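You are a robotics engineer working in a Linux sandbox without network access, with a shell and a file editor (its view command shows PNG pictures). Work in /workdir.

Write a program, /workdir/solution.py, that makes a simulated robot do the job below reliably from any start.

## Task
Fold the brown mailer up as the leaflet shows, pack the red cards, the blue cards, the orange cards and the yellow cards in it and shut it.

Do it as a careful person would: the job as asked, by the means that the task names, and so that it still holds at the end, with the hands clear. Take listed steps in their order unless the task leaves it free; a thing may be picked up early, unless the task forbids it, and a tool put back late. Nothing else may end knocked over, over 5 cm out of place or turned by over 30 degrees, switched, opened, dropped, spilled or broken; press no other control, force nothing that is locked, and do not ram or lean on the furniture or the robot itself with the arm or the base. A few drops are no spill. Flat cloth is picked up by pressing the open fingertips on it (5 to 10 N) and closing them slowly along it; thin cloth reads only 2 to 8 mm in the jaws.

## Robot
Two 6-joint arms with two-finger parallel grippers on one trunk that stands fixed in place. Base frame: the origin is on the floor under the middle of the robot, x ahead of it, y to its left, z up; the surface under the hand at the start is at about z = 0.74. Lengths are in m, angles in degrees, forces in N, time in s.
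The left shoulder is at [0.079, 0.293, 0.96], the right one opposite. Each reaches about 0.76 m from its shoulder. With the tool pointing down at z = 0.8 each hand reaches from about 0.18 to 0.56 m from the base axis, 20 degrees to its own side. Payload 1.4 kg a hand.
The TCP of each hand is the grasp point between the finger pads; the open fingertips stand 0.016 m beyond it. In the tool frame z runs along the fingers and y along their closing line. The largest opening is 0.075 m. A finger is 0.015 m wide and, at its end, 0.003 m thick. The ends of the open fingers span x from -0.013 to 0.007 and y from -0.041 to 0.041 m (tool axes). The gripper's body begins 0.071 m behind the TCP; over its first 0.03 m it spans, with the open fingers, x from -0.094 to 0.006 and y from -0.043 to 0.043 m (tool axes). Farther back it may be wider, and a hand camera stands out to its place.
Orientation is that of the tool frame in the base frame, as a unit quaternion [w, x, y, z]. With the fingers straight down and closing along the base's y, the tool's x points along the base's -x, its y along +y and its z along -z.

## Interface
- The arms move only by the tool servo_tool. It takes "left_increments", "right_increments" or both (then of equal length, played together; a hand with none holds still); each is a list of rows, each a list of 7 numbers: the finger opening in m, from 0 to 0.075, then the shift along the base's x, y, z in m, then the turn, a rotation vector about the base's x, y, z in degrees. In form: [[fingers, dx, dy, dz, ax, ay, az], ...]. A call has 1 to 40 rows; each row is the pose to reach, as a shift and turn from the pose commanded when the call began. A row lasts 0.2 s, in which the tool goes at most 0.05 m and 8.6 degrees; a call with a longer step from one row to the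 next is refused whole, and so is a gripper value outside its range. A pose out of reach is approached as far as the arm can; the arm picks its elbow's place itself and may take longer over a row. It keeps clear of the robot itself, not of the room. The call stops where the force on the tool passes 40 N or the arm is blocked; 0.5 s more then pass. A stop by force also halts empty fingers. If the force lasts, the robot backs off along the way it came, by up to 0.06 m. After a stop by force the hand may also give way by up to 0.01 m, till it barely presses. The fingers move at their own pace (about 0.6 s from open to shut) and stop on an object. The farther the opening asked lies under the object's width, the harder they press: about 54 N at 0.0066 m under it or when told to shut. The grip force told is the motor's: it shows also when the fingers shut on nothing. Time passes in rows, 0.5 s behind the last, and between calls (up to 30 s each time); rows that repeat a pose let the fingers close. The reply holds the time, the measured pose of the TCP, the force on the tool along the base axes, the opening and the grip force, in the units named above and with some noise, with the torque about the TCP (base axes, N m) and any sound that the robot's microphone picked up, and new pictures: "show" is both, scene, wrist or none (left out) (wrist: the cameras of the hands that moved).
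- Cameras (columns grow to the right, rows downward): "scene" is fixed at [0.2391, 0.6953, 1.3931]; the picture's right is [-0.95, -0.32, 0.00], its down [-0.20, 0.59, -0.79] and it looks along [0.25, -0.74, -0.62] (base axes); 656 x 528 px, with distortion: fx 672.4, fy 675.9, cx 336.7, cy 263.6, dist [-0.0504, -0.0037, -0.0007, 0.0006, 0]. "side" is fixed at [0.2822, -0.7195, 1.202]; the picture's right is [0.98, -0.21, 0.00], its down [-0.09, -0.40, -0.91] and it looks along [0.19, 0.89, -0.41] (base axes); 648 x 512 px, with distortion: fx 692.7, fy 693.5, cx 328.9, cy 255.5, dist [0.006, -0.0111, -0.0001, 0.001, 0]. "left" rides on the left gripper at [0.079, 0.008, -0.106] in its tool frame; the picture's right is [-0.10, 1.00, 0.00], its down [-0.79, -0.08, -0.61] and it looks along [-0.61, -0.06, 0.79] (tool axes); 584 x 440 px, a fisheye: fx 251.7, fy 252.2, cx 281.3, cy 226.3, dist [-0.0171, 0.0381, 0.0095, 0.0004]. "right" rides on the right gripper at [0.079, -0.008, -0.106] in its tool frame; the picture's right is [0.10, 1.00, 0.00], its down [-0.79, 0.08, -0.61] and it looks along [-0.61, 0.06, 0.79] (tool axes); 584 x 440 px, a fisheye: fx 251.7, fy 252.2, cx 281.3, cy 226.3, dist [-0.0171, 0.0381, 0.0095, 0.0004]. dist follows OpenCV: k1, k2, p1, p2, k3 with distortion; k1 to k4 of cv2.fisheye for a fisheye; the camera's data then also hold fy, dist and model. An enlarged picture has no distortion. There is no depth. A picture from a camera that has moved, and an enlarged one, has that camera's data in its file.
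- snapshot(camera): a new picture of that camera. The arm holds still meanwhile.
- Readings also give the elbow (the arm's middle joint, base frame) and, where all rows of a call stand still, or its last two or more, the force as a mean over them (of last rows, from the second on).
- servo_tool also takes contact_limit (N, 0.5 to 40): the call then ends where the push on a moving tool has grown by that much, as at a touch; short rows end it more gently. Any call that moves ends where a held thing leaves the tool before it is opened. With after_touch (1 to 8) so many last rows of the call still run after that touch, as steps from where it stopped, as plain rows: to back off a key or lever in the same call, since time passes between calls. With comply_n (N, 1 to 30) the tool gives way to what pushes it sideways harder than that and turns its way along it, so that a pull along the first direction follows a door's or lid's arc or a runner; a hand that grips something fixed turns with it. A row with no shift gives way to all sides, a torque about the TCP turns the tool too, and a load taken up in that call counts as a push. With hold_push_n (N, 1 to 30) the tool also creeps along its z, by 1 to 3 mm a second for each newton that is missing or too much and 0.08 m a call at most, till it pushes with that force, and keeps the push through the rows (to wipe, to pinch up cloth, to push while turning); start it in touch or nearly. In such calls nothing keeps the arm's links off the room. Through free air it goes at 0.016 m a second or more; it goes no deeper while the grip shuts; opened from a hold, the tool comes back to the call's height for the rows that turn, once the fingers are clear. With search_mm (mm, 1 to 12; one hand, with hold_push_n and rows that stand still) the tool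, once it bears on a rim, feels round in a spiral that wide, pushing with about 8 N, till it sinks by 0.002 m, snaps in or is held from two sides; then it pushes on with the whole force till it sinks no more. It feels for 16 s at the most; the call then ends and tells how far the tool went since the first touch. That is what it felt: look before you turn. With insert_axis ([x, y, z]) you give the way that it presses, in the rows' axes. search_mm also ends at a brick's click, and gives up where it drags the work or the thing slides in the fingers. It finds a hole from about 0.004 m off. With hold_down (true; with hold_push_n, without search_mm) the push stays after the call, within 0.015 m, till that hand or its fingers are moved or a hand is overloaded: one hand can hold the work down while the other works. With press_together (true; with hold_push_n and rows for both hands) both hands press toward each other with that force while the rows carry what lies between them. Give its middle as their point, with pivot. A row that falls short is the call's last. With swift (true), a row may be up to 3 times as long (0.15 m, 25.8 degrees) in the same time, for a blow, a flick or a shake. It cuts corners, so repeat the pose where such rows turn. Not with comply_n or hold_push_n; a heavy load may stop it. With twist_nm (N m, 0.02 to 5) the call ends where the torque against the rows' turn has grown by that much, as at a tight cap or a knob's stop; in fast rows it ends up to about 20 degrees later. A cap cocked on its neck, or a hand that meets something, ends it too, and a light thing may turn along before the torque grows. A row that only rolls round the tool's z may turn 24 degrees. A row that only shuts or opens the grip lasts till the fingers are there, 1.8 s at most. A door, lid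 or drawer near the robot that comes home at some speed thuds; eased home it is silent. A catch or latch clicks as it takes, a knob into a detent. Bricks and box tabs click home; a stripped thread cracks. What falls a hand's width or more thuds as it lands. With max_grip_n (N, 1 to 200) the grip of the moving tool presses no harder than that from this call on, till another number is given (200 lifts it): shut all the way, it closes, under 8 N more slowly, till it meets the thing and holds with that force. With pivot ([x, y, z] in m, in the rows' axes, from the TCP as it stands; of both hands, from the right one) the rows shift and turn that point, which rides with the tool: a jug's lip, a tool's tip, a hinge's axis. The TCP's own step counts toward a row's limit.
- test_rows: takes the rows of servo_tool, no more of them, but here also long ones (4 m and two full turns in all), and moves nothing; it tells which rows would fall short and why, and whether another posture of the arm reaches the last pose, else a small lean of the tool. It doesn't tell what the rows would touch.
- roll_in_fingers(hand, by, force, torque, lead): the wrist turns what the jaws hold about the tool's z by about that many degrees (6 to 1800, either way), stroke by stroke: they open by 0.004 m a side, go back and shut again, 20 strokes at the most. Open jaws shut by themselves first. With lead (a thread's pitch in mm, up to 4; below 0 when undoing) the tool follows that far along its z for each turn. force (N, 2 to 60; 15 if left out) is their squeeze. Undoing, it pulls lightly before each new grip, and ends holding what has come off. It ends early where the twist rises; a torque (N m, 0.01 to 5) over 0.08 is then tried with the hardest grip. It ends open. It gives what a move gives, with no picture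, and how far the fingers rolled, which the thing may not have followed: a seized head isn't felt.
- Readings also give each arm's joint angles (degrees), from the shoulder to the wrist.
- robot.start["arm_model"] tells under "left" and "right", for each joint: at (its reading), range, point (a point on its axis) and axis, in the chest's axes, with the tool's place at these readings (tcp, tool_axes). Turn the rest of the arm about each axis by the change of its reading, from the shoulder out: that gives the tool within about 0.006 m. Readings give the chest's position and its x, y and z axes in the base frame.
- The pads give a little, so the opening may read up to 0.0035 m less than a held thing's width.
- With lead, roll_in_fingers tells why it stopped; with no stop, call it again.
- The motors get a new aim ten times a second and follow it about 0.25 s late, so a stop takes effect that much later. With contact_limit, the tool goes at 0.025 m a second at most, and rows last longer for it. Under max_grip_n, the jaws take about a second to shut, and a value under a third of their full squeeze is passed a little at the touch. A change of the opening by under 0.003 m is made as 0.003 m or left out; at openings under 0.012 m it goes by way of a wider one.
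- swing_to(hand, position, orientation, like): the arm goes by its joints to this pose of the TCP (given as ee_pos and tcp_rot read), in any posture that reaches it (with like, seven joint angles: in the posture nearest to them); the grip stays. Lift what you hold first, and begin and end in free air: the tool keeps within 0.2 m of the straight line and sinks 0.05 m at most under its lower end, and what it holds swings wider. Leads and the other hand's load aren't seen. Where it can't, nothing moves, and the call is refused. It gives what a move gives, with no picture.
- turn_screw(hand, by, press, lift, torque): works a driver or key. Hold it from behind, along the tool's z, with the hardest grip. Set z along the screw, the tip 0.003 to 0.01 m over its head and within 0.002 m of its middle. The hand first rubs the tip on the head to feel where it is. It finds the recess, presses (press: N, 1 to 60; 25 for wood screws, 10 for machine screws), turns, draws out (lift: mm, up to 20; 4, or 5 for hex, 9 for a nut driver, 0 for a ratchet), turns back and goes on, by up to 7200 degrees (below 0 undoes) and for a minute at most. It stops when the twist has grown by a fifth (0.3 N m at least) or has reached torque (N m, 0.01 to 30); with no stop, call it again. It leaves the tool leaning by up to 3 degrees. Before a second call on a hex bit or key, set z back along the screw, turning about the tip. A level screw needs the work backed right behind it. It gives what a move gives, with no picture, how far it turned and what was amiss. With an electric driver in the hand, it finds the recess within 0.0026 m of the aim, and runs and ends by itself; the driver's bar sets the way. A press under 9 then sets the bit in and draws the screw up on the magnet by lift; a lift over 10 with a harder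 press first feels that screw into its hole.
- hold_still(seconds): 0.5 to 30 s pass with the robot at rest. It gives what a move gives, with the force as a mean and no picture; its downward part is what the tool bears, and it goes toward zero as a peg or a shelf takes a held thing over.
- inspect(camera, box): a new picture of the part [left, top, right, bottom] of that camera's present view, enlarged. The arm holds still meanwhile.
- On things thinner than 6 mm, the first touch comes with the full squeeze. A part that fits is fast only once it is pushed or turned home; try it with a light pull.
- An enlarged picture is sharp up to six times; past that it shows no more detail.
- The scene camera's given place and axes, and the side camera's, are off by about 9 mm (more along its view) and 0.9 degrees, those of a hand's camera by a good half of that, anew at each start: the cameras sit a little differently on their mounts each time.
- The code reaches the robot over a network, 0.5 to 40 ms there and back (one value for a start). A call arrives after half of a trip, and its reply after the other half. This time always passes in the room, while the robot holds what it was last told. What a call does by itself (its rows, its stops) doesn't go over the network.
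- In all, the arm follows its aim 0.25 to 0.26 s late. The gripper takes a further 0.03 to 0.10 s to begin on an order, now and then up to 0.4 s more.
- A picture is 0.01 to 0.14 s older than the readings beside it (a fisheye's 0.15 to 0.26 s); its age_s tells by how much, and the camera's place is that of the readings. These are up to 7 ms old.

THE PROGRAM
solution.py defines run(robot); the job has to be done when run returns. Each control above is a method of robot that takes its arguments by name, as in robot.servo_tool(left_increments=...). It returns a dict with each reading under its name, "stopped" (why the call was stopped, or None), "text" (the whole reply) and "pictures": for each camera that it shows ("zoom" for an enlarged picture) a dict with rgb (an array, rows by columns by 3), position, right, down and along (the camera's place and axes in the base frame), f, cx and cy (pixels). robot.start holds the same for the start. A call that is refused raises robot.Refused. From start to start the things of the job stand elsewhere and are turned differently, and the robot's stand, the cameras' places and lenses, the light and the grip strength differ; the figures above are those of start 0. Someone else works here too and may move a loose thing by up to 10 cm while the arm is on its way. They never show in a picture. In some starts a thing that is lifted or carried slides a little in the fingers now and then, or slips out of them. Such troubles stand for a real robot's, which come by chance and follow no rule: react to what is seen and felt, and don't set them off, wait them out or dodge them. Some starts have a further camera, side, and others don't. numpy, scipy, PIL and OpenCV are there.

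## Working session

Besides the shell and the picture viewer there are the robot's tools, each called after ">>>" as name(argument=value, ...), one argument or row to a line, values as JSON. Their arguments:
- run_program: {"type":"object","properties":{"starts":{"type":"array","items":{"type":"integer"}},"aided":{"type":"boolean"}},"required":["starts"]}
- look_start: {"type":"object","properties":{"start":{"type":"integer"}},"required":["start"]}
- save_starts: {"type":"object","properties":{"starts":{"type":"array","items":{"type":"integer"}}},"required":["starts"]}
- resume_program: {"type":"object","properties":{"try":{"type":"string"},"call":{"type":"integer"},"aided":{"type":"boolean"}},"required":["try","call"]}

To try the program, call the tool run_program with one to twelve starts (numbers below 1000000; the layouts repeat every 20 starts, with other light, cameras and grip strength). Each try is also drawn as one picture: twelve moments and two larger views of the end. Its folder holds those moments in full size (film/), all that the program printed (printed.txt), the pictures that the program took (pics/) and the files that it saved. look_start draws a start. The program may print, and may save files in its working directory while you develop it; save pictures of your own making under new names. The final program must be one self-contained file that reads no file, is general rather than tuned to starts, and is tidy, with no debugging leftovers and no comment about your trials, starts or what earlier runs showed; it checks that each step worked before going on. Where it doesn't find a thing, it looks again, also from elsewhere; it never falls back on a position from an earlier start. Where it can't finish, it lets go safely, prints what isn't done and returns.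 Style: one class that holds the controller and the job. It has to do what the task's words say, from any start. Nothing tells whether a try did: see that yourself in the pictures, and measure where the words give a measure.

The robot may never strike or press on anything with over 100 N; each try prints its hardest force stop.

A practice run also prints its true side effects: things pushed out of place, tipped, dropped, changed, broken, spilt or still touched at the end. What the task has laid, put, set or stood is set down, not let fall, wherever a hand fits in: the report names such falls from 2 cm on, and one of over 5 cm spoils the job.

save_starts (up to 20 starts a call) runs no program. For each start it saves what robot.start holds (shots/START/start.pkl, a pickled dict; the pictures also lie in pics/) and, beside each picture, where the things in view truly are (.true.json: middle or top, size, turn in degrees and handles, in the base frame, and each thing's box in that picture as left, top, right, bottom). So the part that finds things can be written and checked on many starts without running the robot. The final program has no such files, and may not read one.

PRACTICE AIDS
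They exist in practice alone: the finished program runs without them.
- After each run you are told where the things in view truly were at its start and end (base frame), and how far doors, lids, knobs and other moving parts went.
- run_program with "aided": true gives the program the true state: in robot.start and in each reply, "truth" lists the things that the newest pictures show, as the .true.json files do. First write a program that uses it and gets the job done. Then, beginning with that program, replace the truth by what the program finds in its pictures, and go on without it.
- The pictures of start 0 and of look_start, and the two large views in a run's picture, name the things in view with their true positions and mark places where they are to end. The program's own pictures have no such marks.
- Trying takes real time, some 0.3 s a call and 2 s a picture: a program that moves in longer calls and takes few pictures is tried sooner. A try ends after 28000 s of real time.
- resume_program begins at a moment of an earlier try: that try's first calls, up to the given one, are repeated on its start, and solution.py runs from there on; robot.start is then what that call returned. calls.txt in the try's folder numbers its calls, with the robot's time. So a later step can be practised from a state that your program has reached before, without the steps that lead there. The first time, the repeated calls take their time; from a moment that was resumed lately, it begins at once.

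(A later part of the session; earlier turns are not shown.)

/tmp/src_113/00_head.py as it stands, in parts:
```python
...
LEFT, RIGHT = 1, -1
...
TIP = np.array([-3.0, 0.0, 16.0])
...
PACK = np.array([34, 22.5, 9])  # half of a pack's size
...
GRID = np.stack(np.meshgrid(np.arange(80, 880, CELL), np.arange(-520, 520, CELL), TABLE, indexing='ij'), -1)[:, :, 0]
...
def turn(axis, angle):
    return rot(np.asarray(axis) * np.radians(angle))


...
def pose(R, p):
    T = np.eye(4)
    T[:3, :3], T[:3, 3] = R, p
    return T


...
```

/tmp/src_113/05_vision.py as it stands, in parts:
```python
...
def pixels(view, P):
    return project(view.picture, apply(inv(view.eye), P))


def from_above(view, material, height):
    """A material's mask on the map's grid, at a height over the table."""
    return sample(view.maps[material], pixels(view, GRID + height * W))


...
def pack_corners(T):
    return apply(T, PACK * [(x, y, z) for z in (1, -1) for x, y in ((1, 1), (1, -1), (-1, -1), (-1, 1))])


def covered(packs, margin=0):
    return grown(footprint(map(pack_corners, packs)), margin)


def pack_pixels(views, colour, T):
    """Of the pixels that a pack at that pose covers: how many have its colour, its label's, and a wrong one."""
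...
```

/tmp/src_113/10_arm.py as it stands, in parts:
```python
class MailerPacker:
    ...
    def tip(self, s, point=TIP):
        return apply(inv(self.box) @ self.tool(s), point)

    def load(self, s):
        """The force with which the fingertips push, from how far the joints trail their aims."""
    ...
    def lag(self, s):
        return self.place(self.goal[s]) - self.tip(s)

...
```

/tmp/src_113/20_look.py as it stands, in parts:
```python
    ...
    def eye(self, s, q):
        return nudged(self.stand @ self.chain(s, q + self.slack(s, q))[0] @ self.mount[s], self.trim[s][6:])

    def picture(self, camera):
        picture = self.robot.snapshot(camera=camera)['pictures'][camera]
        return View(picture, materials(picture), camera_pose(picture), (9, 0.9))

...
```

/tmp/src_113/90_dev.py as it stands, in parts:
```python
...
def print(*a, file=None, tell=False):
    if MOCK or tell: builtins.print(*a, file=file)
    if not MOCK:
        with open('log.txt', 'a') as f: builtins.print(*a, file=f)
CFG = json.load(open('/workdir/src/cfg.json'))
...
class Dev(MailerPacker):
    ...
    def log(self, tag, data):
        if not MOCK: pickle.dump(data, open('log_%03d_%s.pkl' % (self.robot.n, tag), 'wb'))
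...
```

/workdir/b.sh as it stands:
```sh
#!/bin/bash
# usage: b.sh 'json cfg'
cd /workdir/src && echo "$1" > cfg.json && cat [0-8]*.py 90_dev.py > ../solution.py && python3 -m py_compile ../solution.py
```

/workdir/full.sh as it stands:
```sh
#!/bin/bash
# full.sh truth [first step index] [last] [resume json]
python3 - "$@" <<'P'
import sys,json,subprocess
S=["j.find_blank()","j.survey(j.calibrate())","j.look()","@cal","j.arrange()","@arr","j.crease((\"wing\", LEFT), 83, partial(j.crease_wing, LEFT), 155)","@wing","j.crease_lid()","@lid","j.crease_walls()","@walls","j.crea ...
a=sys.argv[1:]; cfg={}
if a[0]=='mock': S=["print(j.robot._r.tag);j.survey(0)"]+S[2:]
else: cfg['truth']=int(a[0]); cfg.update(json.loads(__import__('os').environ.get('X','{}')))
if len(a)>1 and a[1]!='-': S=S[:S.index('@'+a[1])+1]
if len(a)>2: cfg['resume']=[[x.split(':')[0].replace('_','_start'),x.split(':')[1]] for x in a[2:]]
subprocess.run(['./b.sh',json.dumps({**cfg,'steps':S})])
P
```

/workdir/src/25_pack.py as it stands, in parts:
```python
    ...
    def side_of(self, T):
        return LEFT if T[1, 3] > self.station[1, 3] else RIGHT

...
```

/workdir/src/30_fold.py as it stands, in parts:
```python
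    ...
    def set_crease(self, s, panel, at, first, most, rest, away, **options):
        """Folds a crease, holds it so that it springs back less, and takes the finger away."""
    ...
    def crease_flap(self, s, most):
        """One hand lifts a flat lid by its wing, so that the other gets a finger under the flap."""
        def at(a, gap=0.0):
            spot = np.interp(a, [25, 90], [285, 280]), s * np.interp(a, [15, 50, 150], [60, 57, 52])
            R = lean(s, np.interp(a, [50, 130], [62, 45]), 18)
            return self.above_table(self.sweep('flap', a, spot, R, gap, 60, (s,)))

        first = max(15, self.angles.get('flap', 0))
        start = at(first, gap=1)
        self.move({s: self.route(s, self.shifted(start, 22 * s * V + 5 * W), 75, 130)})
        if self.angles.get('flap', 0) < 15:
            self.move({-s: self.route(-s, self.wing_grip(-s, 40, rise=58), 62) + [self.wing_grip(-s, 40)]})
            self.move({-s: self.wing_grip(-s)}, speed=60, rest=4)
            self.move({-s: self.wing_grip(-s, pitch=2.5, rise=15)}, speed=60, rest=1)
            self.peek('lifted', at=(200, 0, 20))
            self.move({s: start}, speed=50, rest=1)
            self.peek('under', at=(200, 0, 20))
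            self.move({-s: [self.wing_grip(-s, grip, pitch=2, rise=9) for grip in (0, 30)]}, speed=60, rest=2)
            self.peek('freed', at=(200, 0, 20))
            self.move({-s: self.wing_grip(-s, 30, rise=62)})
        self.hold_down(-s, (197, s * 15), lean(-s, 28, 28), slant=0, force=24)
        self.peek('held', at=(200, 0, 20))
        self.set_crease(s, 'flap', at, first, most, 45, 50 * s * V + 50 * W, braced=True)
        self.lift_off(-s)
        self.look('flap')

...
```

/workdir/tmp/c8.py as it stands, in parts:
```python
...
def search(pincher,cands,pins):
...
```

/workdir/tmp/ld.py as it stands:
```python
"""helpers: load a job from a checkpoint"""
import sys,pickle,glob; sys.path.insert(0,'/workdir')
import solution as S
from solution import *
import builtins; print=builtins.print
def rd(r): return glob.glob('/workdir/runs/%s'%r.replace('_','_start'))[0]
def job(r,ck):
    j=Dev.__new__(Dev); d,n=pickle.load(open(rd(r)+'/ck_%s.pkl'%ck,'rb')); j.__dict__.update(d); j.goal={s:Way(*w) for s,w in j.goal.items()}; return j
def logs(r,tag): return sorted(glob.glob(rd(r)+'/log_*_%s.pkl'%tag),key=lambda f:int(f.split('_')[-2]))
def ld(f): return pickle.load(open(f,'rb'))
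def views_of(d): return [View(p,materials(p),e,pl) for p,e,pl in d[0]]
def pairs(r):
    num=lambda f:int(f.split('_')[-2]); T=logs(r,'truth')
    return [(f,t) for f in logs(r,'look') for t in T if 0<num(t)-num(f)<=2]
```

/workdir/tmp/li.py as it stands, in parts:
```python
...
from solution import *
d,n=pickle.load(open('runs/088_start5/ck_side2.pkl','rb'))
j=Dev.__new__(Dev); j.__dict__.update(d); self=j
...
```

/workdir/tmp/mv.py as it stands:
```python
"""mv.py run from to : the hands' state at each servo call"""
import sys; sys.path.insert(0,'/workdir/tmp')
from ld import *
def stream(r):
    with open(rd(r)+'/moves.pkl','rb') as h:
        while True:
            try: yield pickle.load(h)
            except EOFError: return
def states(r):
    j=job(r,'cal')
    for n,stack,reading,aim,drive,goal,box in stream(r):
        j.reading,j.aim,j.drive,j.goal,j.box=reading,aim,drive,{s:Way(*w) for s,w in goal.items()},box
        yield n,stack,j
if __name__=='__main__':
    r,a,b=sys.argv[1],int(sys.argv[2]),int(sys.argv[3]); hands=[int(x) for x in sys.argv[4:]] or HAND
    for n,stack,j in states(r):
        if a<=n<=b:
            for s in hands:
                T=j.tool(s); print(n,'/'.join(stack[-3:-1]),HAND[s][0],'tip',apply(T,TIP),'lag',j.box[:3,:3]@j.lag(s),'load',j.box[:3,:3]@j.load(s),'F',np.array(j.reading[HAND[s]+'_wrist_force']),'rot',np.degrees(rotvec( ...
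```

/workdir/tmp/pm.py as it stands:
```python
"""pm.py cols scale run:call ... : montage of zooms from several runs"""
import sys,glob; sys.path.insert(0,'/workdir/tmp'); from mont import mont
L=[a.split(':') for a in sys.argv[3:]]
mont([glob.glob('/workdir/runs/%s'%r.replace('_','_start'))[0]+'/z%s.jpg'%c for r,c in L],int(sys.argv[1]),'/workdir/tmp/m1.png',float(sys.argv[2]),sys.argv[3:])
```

```bash
cd /workdir && sed -n '/checkpoint side2/,$p' runs/113_start212/log.txt | cut -c1-200 | head -60; echo; sed -n '/checkpoint arr/,$p' runs/113_start204/log.txt | cut -c1-330 | grep -v settle; echo; grep -B4 -A4 STOPPED runs/113_start209/log.txt | cut -c1-150
```

```text
== checkpoint side2 call 500
plan red [708.4 251.3] [644.3 203.5] ((0, 41, 10), 3)
plan red [712.6 250.1] [641.6 286.9] ((-38, 0, 90), 3)
drag red
WARN moved red [642. 287.] [630. 290.] #512
#512 look 0.49 [408.5  65.6] 0.5  {}
plan orange [580.6 268. ] [426.  279.1] ((0, 38, 0), 3)
plan orange [582.3 268.5] [427.6 258.9] ((0, 38, 0), 3)
drag orange
#522 look 0.49 [408.7  66.1] 0.4  {}
plan red [635.2 290.2] [480.4 282.1] ((0, 38, 0), 3)
plan red [634.8 291. ] [505.1 282.5] ((0, 38, 0), 3)
drag red
#532 look 0.48 [408.7  66.1] 0.5  {}
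settle 3.8 2.3
inside
#563 look 0.47 [408.9  66.1] 0.5  {}
pick red 1 22 [2.4 0.1]
settle 3.1 2.3
grasp 74 [-0.4  0.3 -1.9]
opening 44.7
opening 44.7
settle 3.8 1.3
WARN moved red [509. 283.] [440.  99.] #580
#580 look 0.49 [408.9  66.3] 0.5  {}
inside ('red', [32.0, 37.0], 0)
pick blue -1 22 [ 1.8 -1.1]
settle 4.2 3.3
settle 3.3 4.0
settle 4.0 3.9
settle 3.7 3.2
settle 3.2 1.7
grasp 74 [1.  0.7 1.2]
opening 44.2
settle 2.6 1.2
opening 44.2
#605 look 0.47 [410.2  66. ] 1.1  {}
inside ('red', [33.0, 38.0], 0) ('blue', [41.0, -35.0], 0)
pick orange 1 22 [2.4 0.7]
settle 2.3 1.3
settle 2.7 0.9
grasp 74 [-0.7  0.5  0.2]
opening 44.5
NOTE 619 ['stopped in row 15 (left hand): the held thing left the tool; the commanded pose is now the measured one']
settle 2.9 3.1
settle 3.1 3.3
opening 0.0
WARN moved orange [428. 259.] [410. 233.] #630
#630 look 0.49 [409.9  66.3] 1.0  {}
settle 4.0 2.4
inside ('red', [33.0, 38.0], 0) ('blue', [42.0, -35.0], 0)
pick orange 1 22 [1.7 0.1]
grasp 74 [-0.1 -0.6 -1.7]
opening 44.7
NOTE 643 ['stopped in row 13 (left hand): the held thing left the tool; the commanded pose is now the measured one']
settle 2.8 1.1
opening 0.0
WARN moved orange [412. 234.] [421. 162.] #651
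#651 look 0.48 [409.9  65.8] 1.1  {}
settle 3.9 1.2

== checkpoint arr call 121
pinch 57.8 20.5 5.5
#133 look 0.79 [278.5  12.7] 2.1 wL 4 {wL}
pinch 58.9 44.5 15.0
#146 look 0.80 [278.5  12.2] 1.4 wL 7 {wL}
  B wL 15/1.5(2,3) 20/2.9(2,3) 27/4.5(3,4) 50/5.4(6,1) 91/3.0(5,2) 102/3.2(5,4) 114/2.8(4,3) 125/3.3(1,-1) 134/3.6(1,-1) 140/3.8(1,-1) 146/3.7(0,-2) 151/3.7(0,-2) 157/3.1(-0,-3)
#174 look 0.78 [278.4  12.1] 1.4 wL 96 {wL}
== checkpoint wing call 174
  B flap 26/0.0(-1,-3) 32/0.7(-3,-4) 37/2.0(-5,-4) 40/3.5(-8,-5) 44/5.1(-10,-5) 49/6.7(-13,-6) 56/8.1(-16,-7) 62/10.2(-20,-8) 72/11.8(-25,-10) 86/13.6(-31,-13) 176/4.2(-23,18)
#205 look 0.77 [279.1  15.4] 1.3 flap 6 {flap}
  B flap 25/0.0(-1,-2) 31/0.9(-3,-3) 36/2.0(-7,-4) 40/3.4(-10,-5) 46/4.4(-13,-6) 53/5.3(-16,-7) 61/6.6(-21,-8) 96/3.6(-21,3) 136/0.0(-11,2)
#234 look 0.78 [280.8  17. ] 2.3 flap 7 {flap}
  B flap 25/0.0(1,-4) 30/0.8(-1,-4) 34/1.9(-4,-5) 38/2.9(-7,-6) 44/3.7(-10,-6) 50/4.8(-14,-7) 58/5.6(-18,-7) 77/4.6(-27,-10) 127/0.0(-14,12)
#263 look 0.79 [281.2  20.3] 3.0 flap 7 {flap}
  B flap 24/0.2(1,-3) 29/1.1(-2,-4) 33/2.2(-4,-5) 38/3.3(-7,-5) 43/4.3(-10,-5) 50/5.2(-14,-6) 57/6.6(-19,-7) 67/7.5(-24,-9) 131/0.8(-20,21)
#293 look 0.79 [282.2  23.4] 3.7 flap 7 {flap}
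SETBACK 293 j.crease_lid() a crease does not stay folded
END call 293 t 574

pinch 62.4 54.1 29.6
#307 look 0.69 [388.   42.1] -0.6 front 11 {front}
NOTE 311 ['stopped in row 3 (left hand): the force on the tool passed its limit at 40 N (the readings are from after the stop); the commanded pose is 
STOPS 311 servo_tool ['stops so far: 1, the hardest at 40 N'] stopped in row 3 (left hand): the force on the tool passed its limit at 40 N (the readin
STOPPED stopped in row 3 (left hand): the force on the tool passed its limit at 40 N (the readings are from after the stop); the commanded pose is now
settle 16.0 2.9
#318 look 0.67 [392.7  40.2] -0.4 front 15 back 71 lid -69 flap 67 beL -2 wL 92 beR -2 wR 99 {front back lid flap beL wL beR wR}
pinch 59.1 52.6 29.8
#331 look 0.68 [389.2  40.5] -0.3 front 24 {front}
```

```bash
cd /workdir && sed -n '/#651 look/,$p' runs/113_start212/log.txt | cut -c1-140 | grep -v settle; python3 - <<'E'
import glob,re
n=k=0
for f in sorted(glob.glob('/workdir/runs/*/log.txt')):
    L=open(f).read().split('\n'); hold=False; out=[]; picks=0
    for l in L:
        if l.startswith('grasp'): hold=True; picks+=1; out.append('.')
        if ' look ' in l: hold=False
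        if hold and 'left the tool' in l: out[-1]='X%s'%re.search(r'row (\d+)',l)[1]
    n+=picks>0
    if any(o!='.' for o in out): print(f.split('/')[-2],' '.join(out))
print(n)
E
python3 tmp/mv.py 113_212 615 621 1 | cut -c1-200; python3 tmp/mv.py 113_212 641 644 1 | cut -c1-200
```

```text
#651 look 0.48 [409.9  65.8] 1.1  {}
inside ('red', [33.0, 37.0], 0) ('blue', [42.0, -36.0], 0)
inside ('red', [33.0, 37.0], 1) ('blue', [42.0, -36.0], 0)
#686 look 0.47 [410.   65.7] 1.1  {}
inside ('red', [33.0, 37.0], 0) ('blue', [41.0, -36.0], 0)
#716 look 0.48 [410.2  65.2] 1.2  {}
inside ('red', [33.0, 38.0], 0) ('blue', [42.0, -35.0], 0)
#746 look 0.47 [409.9  65.5] 1.2  {}
inside ('red', [32.0, 37.0], 0) ('blue', [41.0, -36.0], 0)
#776 look 0.48 [409.8  65.5] 1.2  {}
SETBACK 776 j.pack_all() the orange cards are not in the mailer
END call 776 t 1427
098_start42 . . . . . X11 .
108_start1034 . . . X3 . . .
113_start209 . X3 . . . . . .
113_start210 . . X3 . X3 . . . .
113_start211 . . X10 . . .
113_start212 . . X15 X13
57
615 pack/pick l tip [428.4 258.3 744.1] lag [ 0.9 -1.   2.3] load [-3.9  1.  16. ] F [-0.5 -0.8  1.1] rot [ 0.   0.2 -0.2] q [  1.  33. 118.  17.  77. -42.] op 74.1
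616 pick/settle l tip [430.1 256.8 746.2] lag [-0.7  0.5  0.2] load [ 0.5  0.2 -3.3] F [ 0.2  1.  -0.3] rot [-0.  -0.2  0.1] q [  1.  32. 118.  17.  77. -41.] op 74.1
617 pack/pick l tip [430.2 256.4 748. ] lag [-0.9  0.9 -1.6] load [ 0.2  0.1 -0.9] F [-1.   0.1 -0.6] rot [-0.  -0.2  0.2] q [  1.  32. 118.  17.  77. -41.] op 44.5
618 pack/pick l tip [431.4 256.1 773.9] lag [-2.1  1.2 -1.5] load [  5.8  -1.4 -20.8] F [-0.8  0.2 -1.3] rot [ 0.  -0.3  0. ] q [  1.  28. 116.  23.  77. -41.] op 44.5
619 set_down/set_down l tip [405.5 175.7 824.7] lag [-22.6 -71.4 -47.1] load [  9.7  11.8 -29.1] F [ 5.3 -0.4 -0.3] rot [-0.2 -6.8 -0. ] q [ 12.  29. 101.  52.  69. -74.] op 19.0
620 set_down/set_down l tip [381.8 102.8 777.4] lag [1.1 1.4 0.3] load [ 5.5 18.8 30.4] F [-0.8  0.5  1.2] rot [-0.2  0.2 -0.1] q [ 22.  39.  97.  48.  66. -63.] op 0.0
621 set_down/settle l tip [383.  105.4 776.7] lag [ 0.  -1.1  0.9] load [-0.5 -1.1 -0.3] F [-0.3  0.4  0.4] rot [ 0.1 -0.1  0. ] q [ 22.  39.  97.  48.  67. -63.] op 0.0
641 pack/pick l tip [411.1 232.4 745.7] lag [ 0.6 -1.1  0.8] load [ 0.1 -0.1  0.3] F [-0.3 -0.2  0.3] rot [-0.2  0.2  0.1] q [  4.  35. 112.  34.  70. -82.] op 44.7
642 pack/pick l tip [414.  231.9 774.8] lag [-2.2 -0.6 -2.4] load [  3.   -2.6 -21.3] F [-0.2  0.8 -1. ] rot [-0.2 -0.2  0.1] q [  4.  31. 110.  39.  70. -82.] op 44.7
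643 set_down/set_down l tip [396.4 117.7 825.9] lag [-13.7 -13.1 -48.3] load [  8.8  16.9 -20.1] F [ 2.2  0.1 -0.2] rot [ 0.1 -1.2  0.1] q [ 20.  35.  91.  58.  67. -66.] op 31.4
644 set_down/set_down l tip [380.7 104.  775.8] lag [2.  0.5 1.8] load [ 2.1  7.9 27.1] F [-5.2  1.3  1.5] rot [-0.   0.5  0.2] q [ 22.  39.  97.  48.  66. -63.] op 0.0
```

```bash
cd /workdir && cat > tmp/a4.py <<'E'
import sys; sys.path.insert(0,'tmp')
from ld import *
ST=np.eye(3),turn(U,90),turn(V,90)
def fits(views,colour,where):
    out=[]
    for R in ST:
        h=np.abs(R[2])@PACK
        tint, label = (sum(from_above(view, name, 18) for view in views) for name in (colour, 'paper'))
        tint, label = cv2.GaussianBlur(tint, (0, 0), 4), cv2.GaussianBlur(label, (0, 0), 2.5)
        likely = where * (0.4 * tint + np.minimum(tint, label))
        spot = GRID[np.unravel_index(likely.argmax(), likely.shape)] + h * W
        at=lambda x: pose(turn(W, 2 * x[2])@R, spot + [x[0], x[1], 0])
        F = [minimize(lambda x: pack_pixels(views, colour, at(x)) @ (-1, -0.7, 1), start, method='Nelder-Mead',
                     options=dict(initial_simplex=start + np.r_[np.zeros((1, 3)), 7 * np.eye(3)], xatol=0.2, fatol=2))
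            for start in np.outer([0, 30, 60], W)]
        f=min(F,key=lambda f:f.fun); out.append((at(f.x),-f.fun,pack_pixels(views,colour,at(f.x)),2*f.x[2]))
    return out
if __name__=='__main__':
    j=job('113_212','side2'); tiles=[]
    for f in logs('113_212','look')[-5:-3]:
        V_=views_of(ld(f)); o=fits(V_,'orange',j.table&(j.ground==0))
        for T,sc,c,a in o: print(T[:3,3],round(a),round(sc),c)
    for v in V_:
        im=v.picture['rgb'][...,::-1].copy()
        for (T,*_),col in zip(o,[(255,0,0),(0,255,0),(255,0,255)]):
            cv2.polylines(im,[np.int32(cv2.convexHull(np.float32(pixels(v,pack_corners(T)))))],True,col)
        tiles.append(im[:440,:584])
    cv2.imwrite('tmp/m1.png',np.hstack(tiles))
E
python3 tmp/a4.py
```

```text
[420.9 161.5 749. ] 106 1370 [1098.1 1176.5  551.7]
[415.8 166.6 762.5] 82 1357 [ 975.7 1110.2  396.3]
[409.4 183.1 774. ] 105 1846 [1335.4 1506.6  544.1]
[421.5 162.7 749. ] 107 1292 [1086.1 1127.9  583.2]
[416.  166.5 762.5] 83 1288 [ 971.7 1062.3  426.9]
[409.4 182.4 774. ] -74 1764 [1341.9 1438.4  584.8]
```

View /workdir/tmp/m1.png

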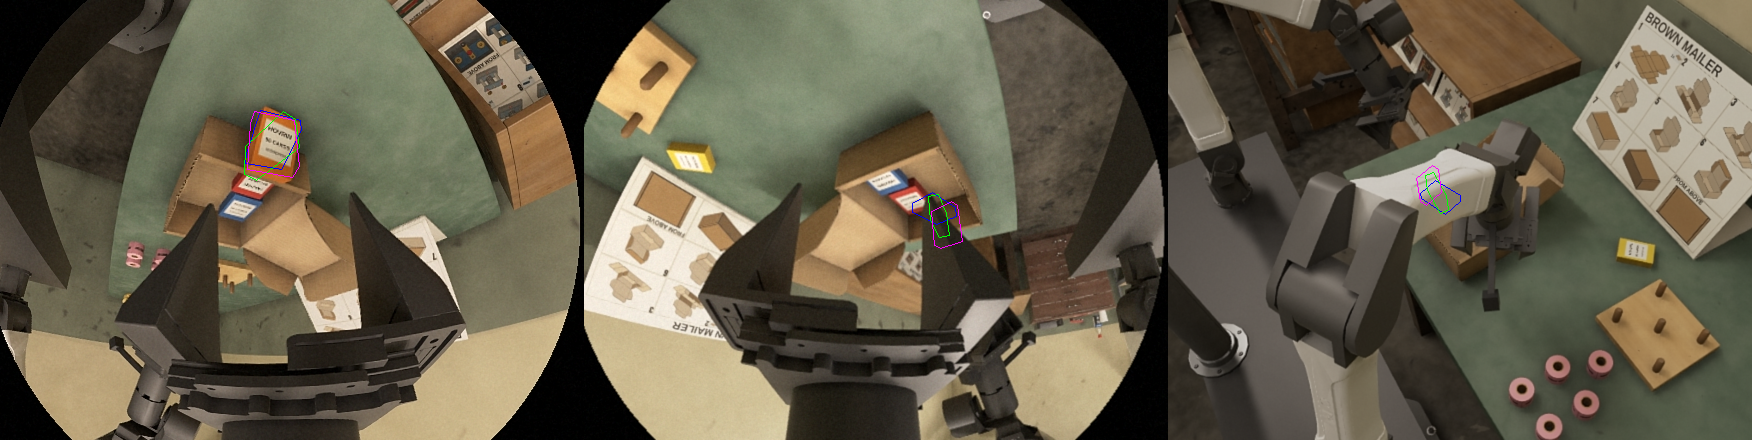

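```bash
cd /workdir && cat > tmp/a5.py <<'E'
import sys; sys.path.insert(0,'tmp')
from a4 import *
R=[]
for d in sorted(glob.glob('runs/1[01][38]_start*')):
    r=d[5:].replace('_start','_')
    try: j=job(r,'side2')
    except Exception: continue
    n=pickle.load(open(d+'/ck_side2.pkl','rb'))[1]
    f=[f for f in logs(r,'look') if int(f.split('_')[-2])<=n][-1]; V_=views_of(ld(f))
    for c,T in j.packs.items():
        w=j.table&(j.ground==0)&covered([T],100)
        for tag,vs in (('all',V_),('one',[V_[int(j.side_of(T)<0)]])):
            o=fits(vs,c,w)
            if o[0][1]>100: R.append((tag,round(max(o[1][1],o[2][1])/o[0][1],2),round(o[0][1]),r,c))
for tag in('all','one'):
    L=sorted(x[1:] for x in R if x[0]==tag); print(tag,len(L),'median',L[len(L)//2][0],L[-6:])
E
python3 tmp/a5.py; for f in runs/1[01][238]_start*/log.txt; do echo $(echo $f | cut -c6-18) $(grep -m1 -A2 'B flap' $f | grep -v settle | sed 's/.*\( [^ ]* [^ ]* [^ ]* [^ ]*\)$/\1/' | tr '\n' ' '); done
```

```text
all 88 median 0.62 [(np.float64(0.83), 2681, '113_211', 'red'), (np.float64(0.84), 2386, '108_1005', 'red'), (np.float64(0.87), 926, '113_217', 'yellow'), (np.float64(0.88), 1399, '108_1034', 'yellow'), (np.float64(0.93), 637, '108_1033', 'orange'), (np.float64(1.03), 613, '108_113', 'orange')]
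one 88 median 0.72 [(np.float64(1.0), 1331, '113_215', 'yellow'), (np.float64(1.1), 891, '108_1034', 'yellow'), (np.float64(1.12), 522, '113_218', 'red'), (np.float64(1.13), 542, '113_217', 'yellow'), (np.float64(1.14), 542, '113_209', 'orange'), (np.float64(1.14), 590, '108_1077', 'yellow')]
102_start101/ 62/8.9(-4,-3) 80/8.3(-6,-4) 101/7.3(-10,-4) 118/7.1(-13,-6) -2.9 flap 68 {flap}
102_start103/ 57/8.8(-7,-0) 75/8.8(-8,-1) 96/8.4(-14,-2) 114/8.4(-16,-3) -2.9 flap 69 {flap}
102_start107/ 57/8.6(-5,-1) 73/8.8(-10,-1) 94/8.7(-16,-2) 112/8.5(-15,-2) -1.0 flap 69 {flap} pinch 60.1 53.4 22.4
102_start112/ 59/9.5(-10,-1) 76/9.8(-11,-1) 97/9.5(-16,-2) 114/10.0(-18,-3) 0.4 flap 70 {flap} 67.1] 0.4 {}
102_start113/
102_start114/ 57/8.1(-10,-2) 69/9.3(-11,-2) 89/9.3(-14,-3) 108/9.3(-19,-4) 1.2 flap 66 {flap}
102_start115/ 67/8.8(-11,-2) 87/8.6(-17,-3) 104/8.8(-20,-4) 119/9.2(-18,-7) 0.4 flap 71 {flap}
102_start116/ 59/8.0(-11,-2) 75/8.3(-13,-2) 94/8.3(-17,-3) 110/8.5(-20,-4) 2.8 flap 64 {flap} pinch 60.5 53.9 22.9
102_start117/ 66/8.0(-12,-3) 83/8.0(-15,-4) 98/8.3(-19,-5) 113/8.7(-22,-7) 1.7 flap 69 {flap} pinch 64.5 55.4 25.9
102_start118/ 54/10.5(-8,-2) 68/11.2(-9,-2) 92/10.2(-14,-3) 112/9.6(-14,-1) -0.9 flap 69 {flap}
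102_start119/ 53/8.7(-6,-1) 69/8.7(-6,-2) 92/7.7(-10,-3) 112/7.1(-15,-4) -3.2 flap 60 {flap}
102_start121/ 59/9.7(-7,-2) 76/9.6(-9,-3) 99/8.9(-15,-4) 117/8.8(-14,-5) -2.1 flap 69 {flap} pinch 58.6 53.9 21.9
108_start1000 61/8.2(-9,-2) 75/8.9(-12,-2) 94/9.0(-17,-4) 110/9.3(-20,-4) 2.5 flap 70 {flap}
108_start1005 57/9.8(-4,0) 75/9.5(-8,-1) 100/8.8(-16,-1) 117/8.8(-12,-1) 0.3 flap 71 {flap}
108_start1019 63/8.9(-8,-3) 81/8.7(-11,-4) 100/8.6(-17,-5) 118/8.6(-12,-4) -2.0 flap 69 {flap}
108_start1029 61/9.2(-10,-4) 78/9.3(-13,-4) 97/9.3(-19,-6) 113/9.3(-15,-4) 4.1 flap 70 {flap} 3.2] 2.4 {}
108_start1032 54/8.6(-1,-2) 71/7.9(-4,-2) 92/7.2(-9,-4) 108/6.8(-13,-5) 0.1 flap 65 {flap}
108_start1033 55/9.4(-3,-3) 69/9.3(-7,-3) 91/8.5(-12,-5) 111/7.9(-14,-3) 1.0 flap 70 {flap}
108_start1034 62/9.1(-6,-2) 79/8.9(-9,-2) 100/8.5(-15,-4) 120/7.9(-11,-3) 0.9 flap 72 {flap}
108_start1050 60/10.0(-11,-3) 78/9.7(-14,-4) 99/9.4(-19,-6) 116/9.3(-15,-6) 3.5 flap 69 {flap}
108_start1061 55/9.0(-2,-1) 73/8.5(-5,-1) 96/7.7(-11,-2) 113/7.5(-14,-3) -1.7 flap 68 {flap}
108_start1062 57/8.8(-3,-0) 74/8.5(-6,-1) 97/7.7(-11,-2) 114/7.2(-13,-3) -3.0 flap 66 {flap}
108_start1077 62/8.8(-12,-3) 80/8.7(-14,-4) 98/8.8(-19,-5) 114/8.9(-20,-6) 2.4 flap 70 {flap} pinch 59.2 54.2 24.6
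108_start113/ 65/10.2(-15,-4) 81/10.8(-15,-5) 105/10.1(-18,-6) 123/10.3(-17,-7) -0.3 flap 71 {flap}
112_start1032
113_start200/ 64/8.7(-7,-2) 83/8.1(-11,-3) 102/7.8(-15,-4) 118/7.8(-17,-6) 2.3 flap 68 {flap}
113_start204/ 62/10.2(-20,-8) 72/11.8(-25,-10) 86/13.6(-31,-13) 176/4.2(-23,18) 1.3 flap 6 {flap} 53/5.3(-16,-7) 61/6.6(-21,-8) 96/3.6(-21,3) 136/0.0(-11,2)
113_start207/ 51/10.3(-5,-0) 71/9.7(-9,-0) 93/9.5(-16,-1) 116/8.5(-11,2) -0.7 flap 73 {flap}
113_start209/ 60/8.4(-11,-3) 75/8.7(-14,-4) 94/8.5(-18,-5) 111/8.6(-21,-7) 1.7 flap 66 {flap}
113_start210/ 54/9.7(-7,-2) 72/9.0(-10,-3) 93/8.6(-16,-5) 110/8.4(-16,-5) 3.8 flap 69 {flap} pinch 59.2 50.8 22.9
113_start211/ 54/9.4(-11,-3) 68/9.8(-11,-3) 88/9.5(-16,-5) 107/9.4(-20,-6) 2.6 flap 67 {flap}
113_start212/ 59/9.0(-8,-0) 78/8.7(-11,-1) 99/8.5(-17,-3) 115/9.2(-20,-4) -0.4 flap 70 {flap}
113_start213/ 58/10.0(4,-4) 70/9.7(3,-5) 85/9.3(2,-4) 116/6.9(-5,2) 4.2 flap 70 {flap} ] 1.2 {}
113_start215/ 66/9.5(-9,-2) 87/8.9(-15,-4) 104/8.9(-19,-5) 121/8.9(-15,-7) 0.0 flap 74 {flap} pinch 59.0 54.5 23.5
113_start217/ 62/9.6(-12,-3) 80/9.6(-15,-3) 100/9.5(-20,-5) 117/9.6(-18,-6) 2.9 flap 71 {flap}
113_start218/ 63/10.5(-9,-1) 80/10.7(-10,-2) 105/9.8(-15,-2) 123/9.7(-14,-4) 0.2 flap 74 {flap}
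113_start219/ 62/9.7(-14,-4) 76/10.6(-15,-4) 99/10.4(-19,-5) 117/10.7(-19,-6) -2.8 flap 71 {flap} pinch 59.0 45.8 19.2
```

```bash
cd /workdir && python3 - <<'E'
import sys,re; sys.path.insert(0,'/workdir/tmp')
from mv import *
for r in ('113_204','113_209'):
    k=0
    for n,stack,j in states(r):
        if 'crease_flap' in stack and k<21:
            k+=1
            if k>4 and (r=='113_204' or k in(5,10,11,14,17,20)): print(n,stack[-2],'R',j.tip(-1,TIP-30*V),'lag',j.lag(-1),'load',j.load(-1),'L',j.tip(1),j.load(1))
E
./full.sh 1 lid 113_204:wing; grep -n "checkpoint wing" runs/113_start204/log.txt; sed -i 's/"j.crease_lid()"/"j.crease_flap(RIGHT,108)"/; s/"truth": 1/"truth": 1, "trace": 1/' src/cfg.json; cat src/cfg.json
```

```text
179 crease_flap R [286.  -61.6   4.6] lag [ 1.3  1.8 -1.5] load [-4.8 -9.2  3.7] L [147.5  82.4  15.8] [0.  0.1 1.4]
180 crease_flap R [286.  -61.7   4.5] lag [ 1.3  1.9 -1.4] load [ 0.9  1.2 -0.7] L [150.8  81.2  13.2] [-0.7  0.6  3.6]
181 crease_flap R [286.  -61.7   4.5] lag [ 1.3  1.9 -1.4] load [ 0.9  1.2 -0.7] L [149.9  81.9  66.1] [  3.   -4.2 -22.3]
182 hold_down R [286.  -61.7   4.5] lag [ 1.3  1.9 -1.4] load [ 0.9  1.2 -0.7] L [198.4 -13.   12. ] [-12.8  26.   13.8]
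183 press R [287.  -62.    3.8] lag [ 0.4  2.  -0.7] load [ 0.6  0.9 -0.4] L [195.9 -10.9  -1.2] [-2.4  2.9  5.3]
184 press R [287.  -62.    3.8] lag [ 0.4  2.  -0.7] load [ 0.6  0.9 -0.4] L [190.9 -11.6  -7.5] [ -0.1   1.3 -14.3]
185 bend R [287.  -61.8   3.8] lag [ 0.1  1.8 -0.7] load [ 0.7  1.  -0.5] L [191.7 -10.2  -7.8] [ -0.3   1.1 -22.7]
186 bend R [287.  -61.7   3.5] lag [ 0.8  2.8 -0.3] load [ 0.3  0.7 -0.3] L [191.7 -10.2  -7.8] [ -0.3   1.1 -22.7]
187 bend R [286.8 -61.9   4.3] lag [-0.1  3.6  5.2] load [ 1.4  1.9 -1.3] L [191.6 -10.3  -7.8] [ -0.2   1.1 -22.7]
188 bend R [286.5 -62.1   5. ] lag [-0.7  4.3  8.2] load [0.5 0.9 0.1] L [192.2  -9.7  -7.4] [ -0.4   1.  -23.2]
189 bend R [284.4 -62.5   4.7] lag [ 0.1  4.8 10.9] load [-0.6  1.   1.6] L [193.2  -9.6  -6.1] [  0.6  -0.3 -24.3]
190 bend R [283.1 -62.8   5.2] lag [ 0.8  5.3 12.2] load [-1.6  1.5  2.7] L [193.8  -9.5  -5.8] [  1.4  -0.9 -24.2]
191 bend R [280.5 -63.5   5.7] lag [ 2.1  6.1 14. ] load [-2.6  2.5  3.4] L [194.3  -9.2  -5.5] [  2.1  -1.  -23.5]
192 bend R [276.6 -64.    6.4] lag [ 4.2  7.  15.9] load [-3.3  3.8  3.8] L [195.7  -9.2  -4.5] [  3.2  -1.8 -23.7]
193 bend R [273.7 -65.5   5.7] lag [ 3.2  8.3 20.6] load [-5.5  4.4  5.1] L [196.7  -9.2  -3.7] [  4.5  -2.5 -23.8]
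194 bend R [267.1 -67.1   4.6] lag [ 6.4 10.  24.7] load [-6.   5.4  4.8] L [197.7  -9.4  -2.6] [  5.7  -3.1 -24.1]
195 bend R [259.7 -70.3   3.1] lag [ 6.1 13.1 30.5] load [-8.4  6.9  5.6] L [198.5  -8.9  -1.9] [  7.6  -4.1 -24.4]
212 crease_flap R [286.4 -60.6   2.3] lag [1.  0.6 0.8] load [ -5.4 -10.4   5.2] L [149.6  79.5  17. ] [0.  0.2 1.1]
217 press R [286.5 -60.6   2.1] lag [0.8 0.6 1. ] load [ 0.3  0.3 -0. ] L [194.6  -8.5  -7.1] [ -1.7   1.5 -13.7]
218 bend R [286.6 -60.9   2.4] lag [0.5 0.9 0.8] load [ 0.5  0.6 -0.2] L [194.4  -8.4  -7.6] [ -2.4   2.1 -21.8]
221 bend R [286.2 -60.4   3. ] lag [-0.6  2.5  9.9] load [0.  0.  0.7] L [195.6  -7.8  -6.2] [ -2.5   1.7 -22.8]
224 bend R [281.7 -60.    6.8] lag [ 1.8  2.8 12.1] load [-3.3  1.8  3.8] L [198.8  -8.2  -2.2] [  0.8  -0.9 -24.1]
227 bend R [255.1 -61.1  16. ] lag [ 9.5  5.1 17.1] load [-3.8  6.9  1.5] L [201.6  -8.6  -0.2] [  4.2  -2.2 -24.2]
34:== checkpoint wing call 174
{"truth": 1, "trace": 1, "resume": [["113_start204", "wing"]], "steps": ["j.find_blank()", "j.survey(j.calibrate())", "j.look()", "@cal", "j.arrange()", "@arr", "j.crease((\"wing\", LEFT), 83, partial(j.crease_wing, LEFT), 155)", "@wing", "j.crease_flap(RIGHT,108)", "@lid"]}
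```

>>> resume_program(
  try="113_start204",
  call=174,
  aided=true,
)

```text
start 204: the program ran to its end; ended at 353 s after 44 calls; force stops 0; side effects: none; picture: runs/114_start204/film.png
truly, at the start (base frame, m): brown mailer middle [0.323, -0.071, 0.741], turned -75.0 degrees; red cards middle [0.392, 0.205, 0.749], turned 151.0 degrees; brown mailer inside top [0.326, -0.07, 0.743], turned -75.0 degrees; blue cards middle [0.552, -0.226, 0.749], turned -160.0 degrees; orange cards middle [0.581, 0.177, 0.749], turned 144.0 degrees; yellow cards middle [0.477, -0.23, 0.749], turned 0.0 degrees; brown mailer right outer wall middle [0.354, -0.189, 0.741], turned to 0.0 degrees (shut 90.0, open 0.0); brown mailer right wall top middle [0.363, -0.22, 0.741], turned to 0.0 degrees (shut 90.0, open 0.0); brown mailer right back ear middle [0.442, -0.161, 0.741], turned to 0.0 degrees (shut 90.0, open 0.0); brown mailer right inner wall middle [0.371, -0.251, 0.741], turned to 0.0 degrees (shut 90.0, open 0.0); brown mailer right front ear middle [0.265, -0.209, 0.741], turned to -0.0 degrees (shut 90.0, open 0.0); brown mailer back wall middle [0.413, -0.047, 0.741], turned to -0.0 degrees (shut 90.0, open 0.0); brown mailer front wall middle [0.233, -0.095, 0.741], turned to 0.0 degrees (shut 90.0, open 0.0); brown mailer right lid wing middle [0.529, -0.122, 0.741], turned to 0.0 degrees (shut 90.0, open 0.0); brown mailer lid middle [0.501, -0.023, 0.741], turned to -0.0 degrees (shut 90.0, open 0.0); pink ticket roll middle [0.256, -0.358, 0.755], turned -40.0 degrees
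truly, at the end (base frame, m): brown mailer middle [0.29, 0.007, 0.742], turned -90.0 degrees; red cards middle [0.519, 0.228, 0.749], turned 178.0 degrees; brown mailer inside top [0.294, 0.007, 0.743], turned -90.0 degrees; blue cards middle [0.552, -0.226, 0.749], turned -160.0 degrees; orange cards middle [0.581, 0.177, 0.749], turned 144.0 degrees; yellow cards middle [0.469, -0.262, 0.749], turned -92.0 degrees; brown mailer left inner wall middle [0.289, 0.194, 0.742], turned to 0.2 degrees (shut 90.0, open 0.0); brown mailer left wall top middle [0.289, 0.162, 0.742], turned to 0.3 degrees (shut 90.0, open 0.0); brown mailer right inner wall middle [0.292, -0.179, 0.742], turned to -0.0 degrees (shut 90.0, open 0.0); brown mailer right wall top middle [0.291, -0.147, 0.742], turned to 0.3 degrees (shut 90.0, open 0.0); brown mailer left outer wall middle [0.289, 0.13, 0.742], turned to 0.2 degrees (shut 90.0, open 0.0); brown mailer right outer wall middle [0.291, -0.115, 0.742], turned to 0.0 degrees (shut 90.0, open 0.0); brown mailer right front ear middle [0.199, -0.112, 0.742], turned to 0.9 degrees (shut 90.0, open 0.0); brown mailer left back ear middle [0.381, 0.127, 0.742], turned to 0.3 degrees (shut 90.0, open 0.0); brown mailer left front ear middle [0.197, 0.125, 0.742], turned to 0.4 degrees (shut 90.0, open 0.0); brown mailer right back ear middle [0.383, -0.11, 0.742], turned to 0.0 degrees (shut 90.0, open 0.0)
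truly, parts that move: brown mailer right outer wall turns from 90 (shut) to 0 (open) degrees: 0 at the start, -0.1 to 0 on the way, 0 at the end; brown mailer right wall top turns from 90 (shut) to 0 (open) degrees: 0 at the start, 0 to 0.3 on the way, 0.3 at the end; brown mailer right back ear turns from 90 (shut) to 0 (open) degrees: 0 at the start, 0 to 0 on the way, 0 at the end; brown mailer right inner wall turns from 90 (shut) to 0 (open) degrees: 0 at the start, 0 to 0 on the way, -0 at the end; brown mailer right front ear turns from 90 (shut) to 0 (open) degrees: -0 at the start, -0 to 0.9 on the way, 0.9 at the end; brown mailer back wall turns from 90 (shut) to 0 (open) degrees: -0 at the start, -0.1 to 1.1 on the way, -0 at the end; brown mailer front wall turns from 90 (shut) to 0 (open) degrees: 0 at the start, 0 to 0 on the way, 0 at the end; brown mailer right lid wing turns from 90 (shut) to 0 (open) degrees: 0 at the start, 0 to 0.2 on the way, 0.2 at the end
END call 218 t 351
```

```bash
cd /workdir && cat runs/114_start204/log.txt | cut -c1-300; ls runs/114_start204/*.jpg
```

```text
#180 t290 lifted: wL 89 off [10.3 -5. ] -1.5 tilt 2
#183 t292 under:  off [10.3 -5. ] -1.5 tilt 2
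#186 t294 freed:  off [11.4 -5.1] -1.5 tilt 0
#192 t300 held: flap 15 off [11.4 -5.2] -0.9 tilt 0
  B flap 26/0.0(-1,-3) 33/0.7(-3,-3) 37=15/2.1(-6,-4) 40/3.9(-7,-4) 45/5.4(-11,-5) 51=14/6.8(-15,-6) 59/8.2(-18,-7) 67/10.1(-23,-8) 116=2/5.8(-20,11)
#208 t309 pressed:  off [11.4 -5.2] -0.9 tilt 0
#218 look 0.78 at [280.  14.] 2 err [-9.8  6.2] 1.8 flap 2 {flap}
== checkpoint lid call 218
END call 218 t 351
runs/114_start204/z179.jpg
runs/114_start204/z180.jpg
runs/114_start204/z182.jpg
runs/114_start204/z183.jpg
runs/114_start204/z185.jpg
runs/114_start204/z186.jpg
runs/114_start204/z191.jpg
runs/114_start204/z192.jpg
runs/114_start204/z197.jpg
runs/114_start204/z201.jpg
runs/114_start204/z205.jpg
runs/114_start204/z207.jpg
runs/114_start204/z208.jpg
runs/114_start204/z217.jpg
runs/114_start204/z218.jpg
```

```bash
cd /workdir && python3 tmp/pm.py 3 0.8 114_204:183 114_204:186 114_204:192 114_204:197 114_204:201 114_204:208
```

```text
(no output)
```

View /workdir/tmp/m1.png

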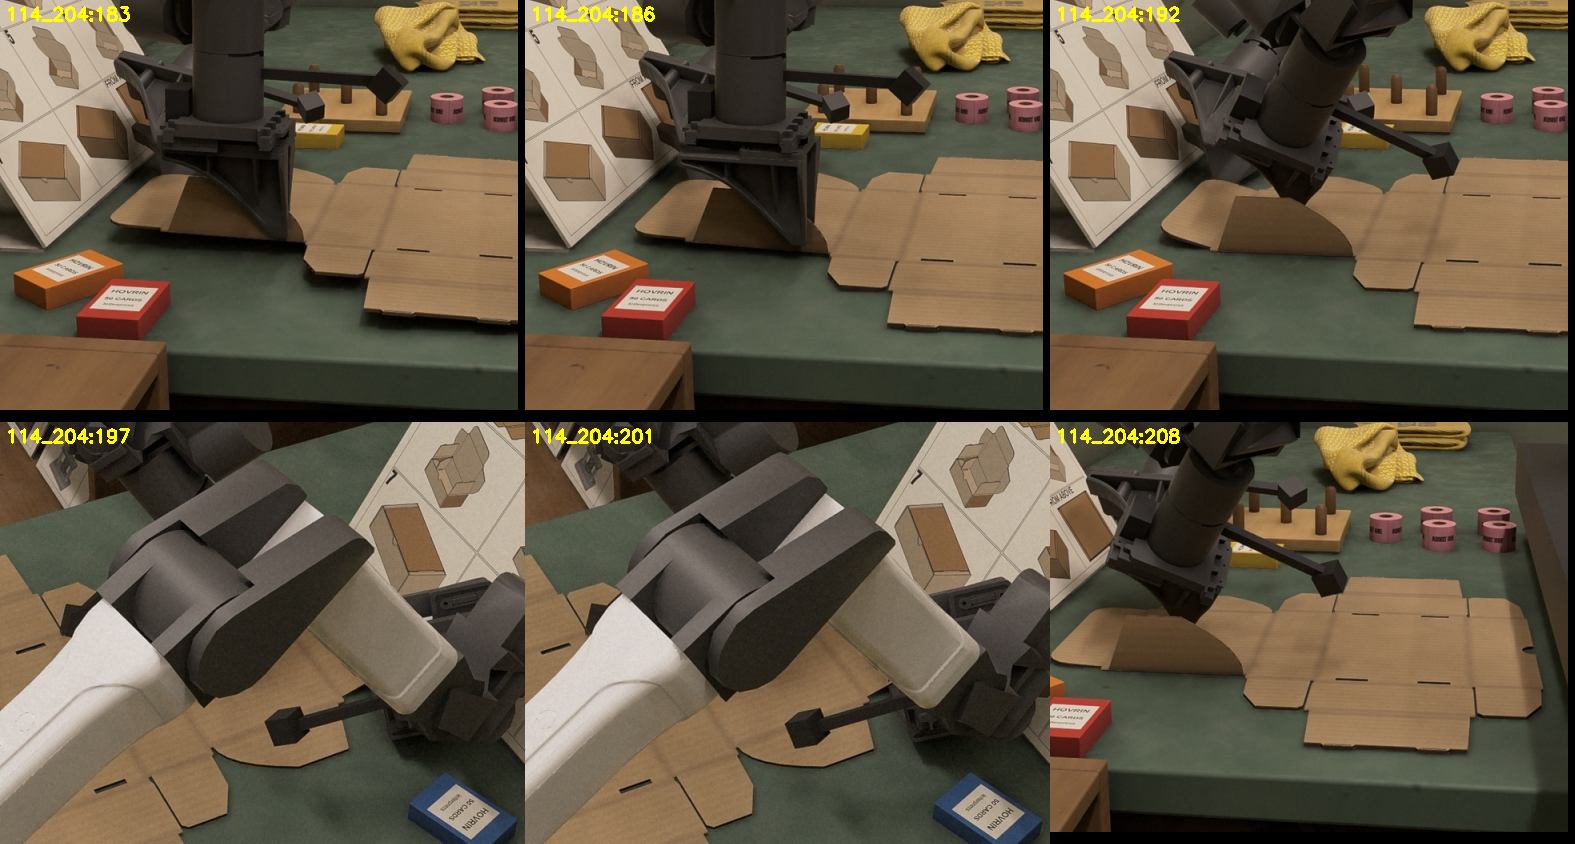

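```bash
cd /workdir && cat > tmp/e7.py <<'E'
import sys; sys.path.insert(0,'tmp'); from ed import *
sub('F',"self.set_crease(s, 'flap', at, first, most, 45, 50 * s * V + 50 * W, braced=True)","self.set_crease(s, 'flap', at, first, most, 45, 50 * s * V + 50 * W, by_edge=CFG.get('be', 50), braced=True)")
E
python3 tmp/e7.py; grep -m1 calib runs/113_start204/log.txt; for r in 113_start219 102_start117 100_start77 113_start213 113_start207; do grep 'checkpoint wing' runs/$r/log.txt; done; cat > tmp/fl.sh <<'E'
./b.sh '{"truth":1,"trace":1,'$1'"resume":[["113_start204","wing"],["113_start219","wing"],["102_start117","wing"],["100_start77","wing"],["113_start213","wing"],["113_start207","wing"]],"steps":["@wing","j.crease_flap(RIGHT,108)"]}'
E
bash tmp/fl.sh
```

```text
calibration [12, 12] 7.5
== checkpoint wing call 162
== checkpoint wing call 121
== checkpoint wing call 133
== checkpoint wing call 164
== checkpoint wing call 150
```

>>> resume_program(
  try="113_start204",
  call=174,
  aided=true,
)

```text
start 204: the program ran to its end; ended at 355 s after 46 calls; force stops 0; side effects: none; picture: runs/115_start204/film.png
truly, at the start (base frame, m): brown mailer middle [0.323, -0.071, 0.741], turned -75.0 degrees; red cards middle [0.392, 0.205, 0.749], turned 151.0 degrees; brown mailer inside top [0.326, -0.07, 0.743], turned -75.0 degrees; blue cards middle [0.552, -0.226, 0.749], turned -160.0 degrees; orange cards middle [0.581, 0.177, 0.749], turned 144.0 degrees; yellow cards middle [0.477, -0.23, 0.749], turned 0.0 degrees; brown mailer right outer wall middle [0.354, -0.189, 0.741], turned to 0.0 degrees (shut 90.0, open 0.0); brown mailer right wall top middle [0.363, -0.22, 0.741], turned to 0.0 degrees (shut 90.0, open 0.0);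 brown mailer right back ear middle [0.442, -0.161, 0.741], turned to 0.0 degrees (shut 90.0, open 0.0); brown mailer right inner wall middle [0.371, -0.251, 0.741], turned to 0.0 degrees (shut 90.0, open 0.0); brown mailer right front ear middle [0.265, -0.209, 0.741], turned to -0.0 degrees (shut 90.0, open 0.0); brown mailer back wall middle [0.413, -0.047, 0.741], turned to -0.0 degrees (shut 90.0, open 0.0); brown mailer front wall middle [0.233, -0.095, 0.741], turned to 0.0 degrees (shut 90.0, open 0.0); brown mailer right lid wing middle [0.529, -0.122, 0.741], turned to 0.0 degrees (shut 90.0, open 0.0); brown mailer lid middle [0.501, -0.023, 0.741], turned to -0.0 degrees (shut 90.0, open 0.0); pink ticket roll middle [0.256, -0.358, 0.755], turned -40.0 degrees
truly, at the end (base frame, m): brown mailer middle [0.289, 0.006, 0.742], turned -89.0 degrees; red cards middle [0.519, 0.228, 0.749], turned 178.0 degrees; brown mailer inside top [0.293, 0.007, 0.743], turned -89.0 degrees; blue cards middle [0.552, -0.226, 0.749], turned -160.0 degrees; orange cards middle [0.581, 0.177, 0.749], turned 144.0 degrees; yellow cards middle [0.469, -0.262, 0.749], turned -92.0 degrees; brown mailer left inner wall middle [0.287, 0.193, 0.743], turned to 0.3 degrees (shut 90.0, open 0.0); brown mailer left wall top middle [0.288, 0.161, 0.742], turned to 0.3 degrees (shut 90.0, open 0.0); brown mailer right inner wall middle [0.292, -0.18, 0.742], turned to -0.0 degrees (shut 90.0, open 0.0); brown mailer right wall top middle [0.291, -0.148, 0.742], turned to 0.3 degrees (shut 90.0, open 0.0); brown mailer left outer wall middle [0.288, 0.129, 0.742], turned to 0.4 degrees (shut 90.0, open 0.0); brown mailer right outer wall middle [0.291, -0.116, 0.742], turned to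 0.0 degrees (shut 90.0, open 0.0); brown mailer right front ear middle [0.199, -0.113, 0.742], turned to 0.9 degrees (shut 90.0, open 0.0); brown mailer left back ear middle [0.38, 0.126, 0.742], turned to 0.1 degrees (shut 90.0, open 0.0); brown mailer left front ear middle [0.196, 0.124, 0.742], turned to 0.5 degrees (shut 90.0, open 0.0); brown mailer right back ear middle [0.383, -0.111, 0.742], turned to 0.0 degrees (shut 90.0, open 0.0)
truly, parts that move: brown mailer right outer wall turns from 90 (shut) to 0 (open) degrees: 0 at the start, 0 to 0 on the way, 0 at the end; brown mailer right wall top turns from 90 (shut) to 0 (open) degrees: 0 at the start, 0 to 0.3 on the way, 0.3 at the end; brown mailer right back ear turns from 90 (shut) to 0 (open) degrees: 0 at the start, 0 to 0 on the way, 0 at the end; brown mailer right inner wall turns from 90 (shut) to 0 (open) degrees: 0 at the start, 0 to 0 on the way, -0 at the end; brown mailer right front ear turns from 90 (shut) to 0 (open) degrees: -0 at the start, -0 to 0.9 on the way, 0.9 at the end; brown mailer back wall turns from 90 (shut) to 0 (open) degrees: -0 at the start, -0 to 1.1 on the way, -0 at the end; brown mailer front wall turns from 90 (shut) to 0 (open) degrees: 0 at the start, 0 to 0 on the way, 0 at the end; brown mailer right lid wing turns from 90 (shut) to 0 (open) degrees: 0 at the start, 0 to 0.1 on the way, 0.1 at the end
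END call 220 t 354
```

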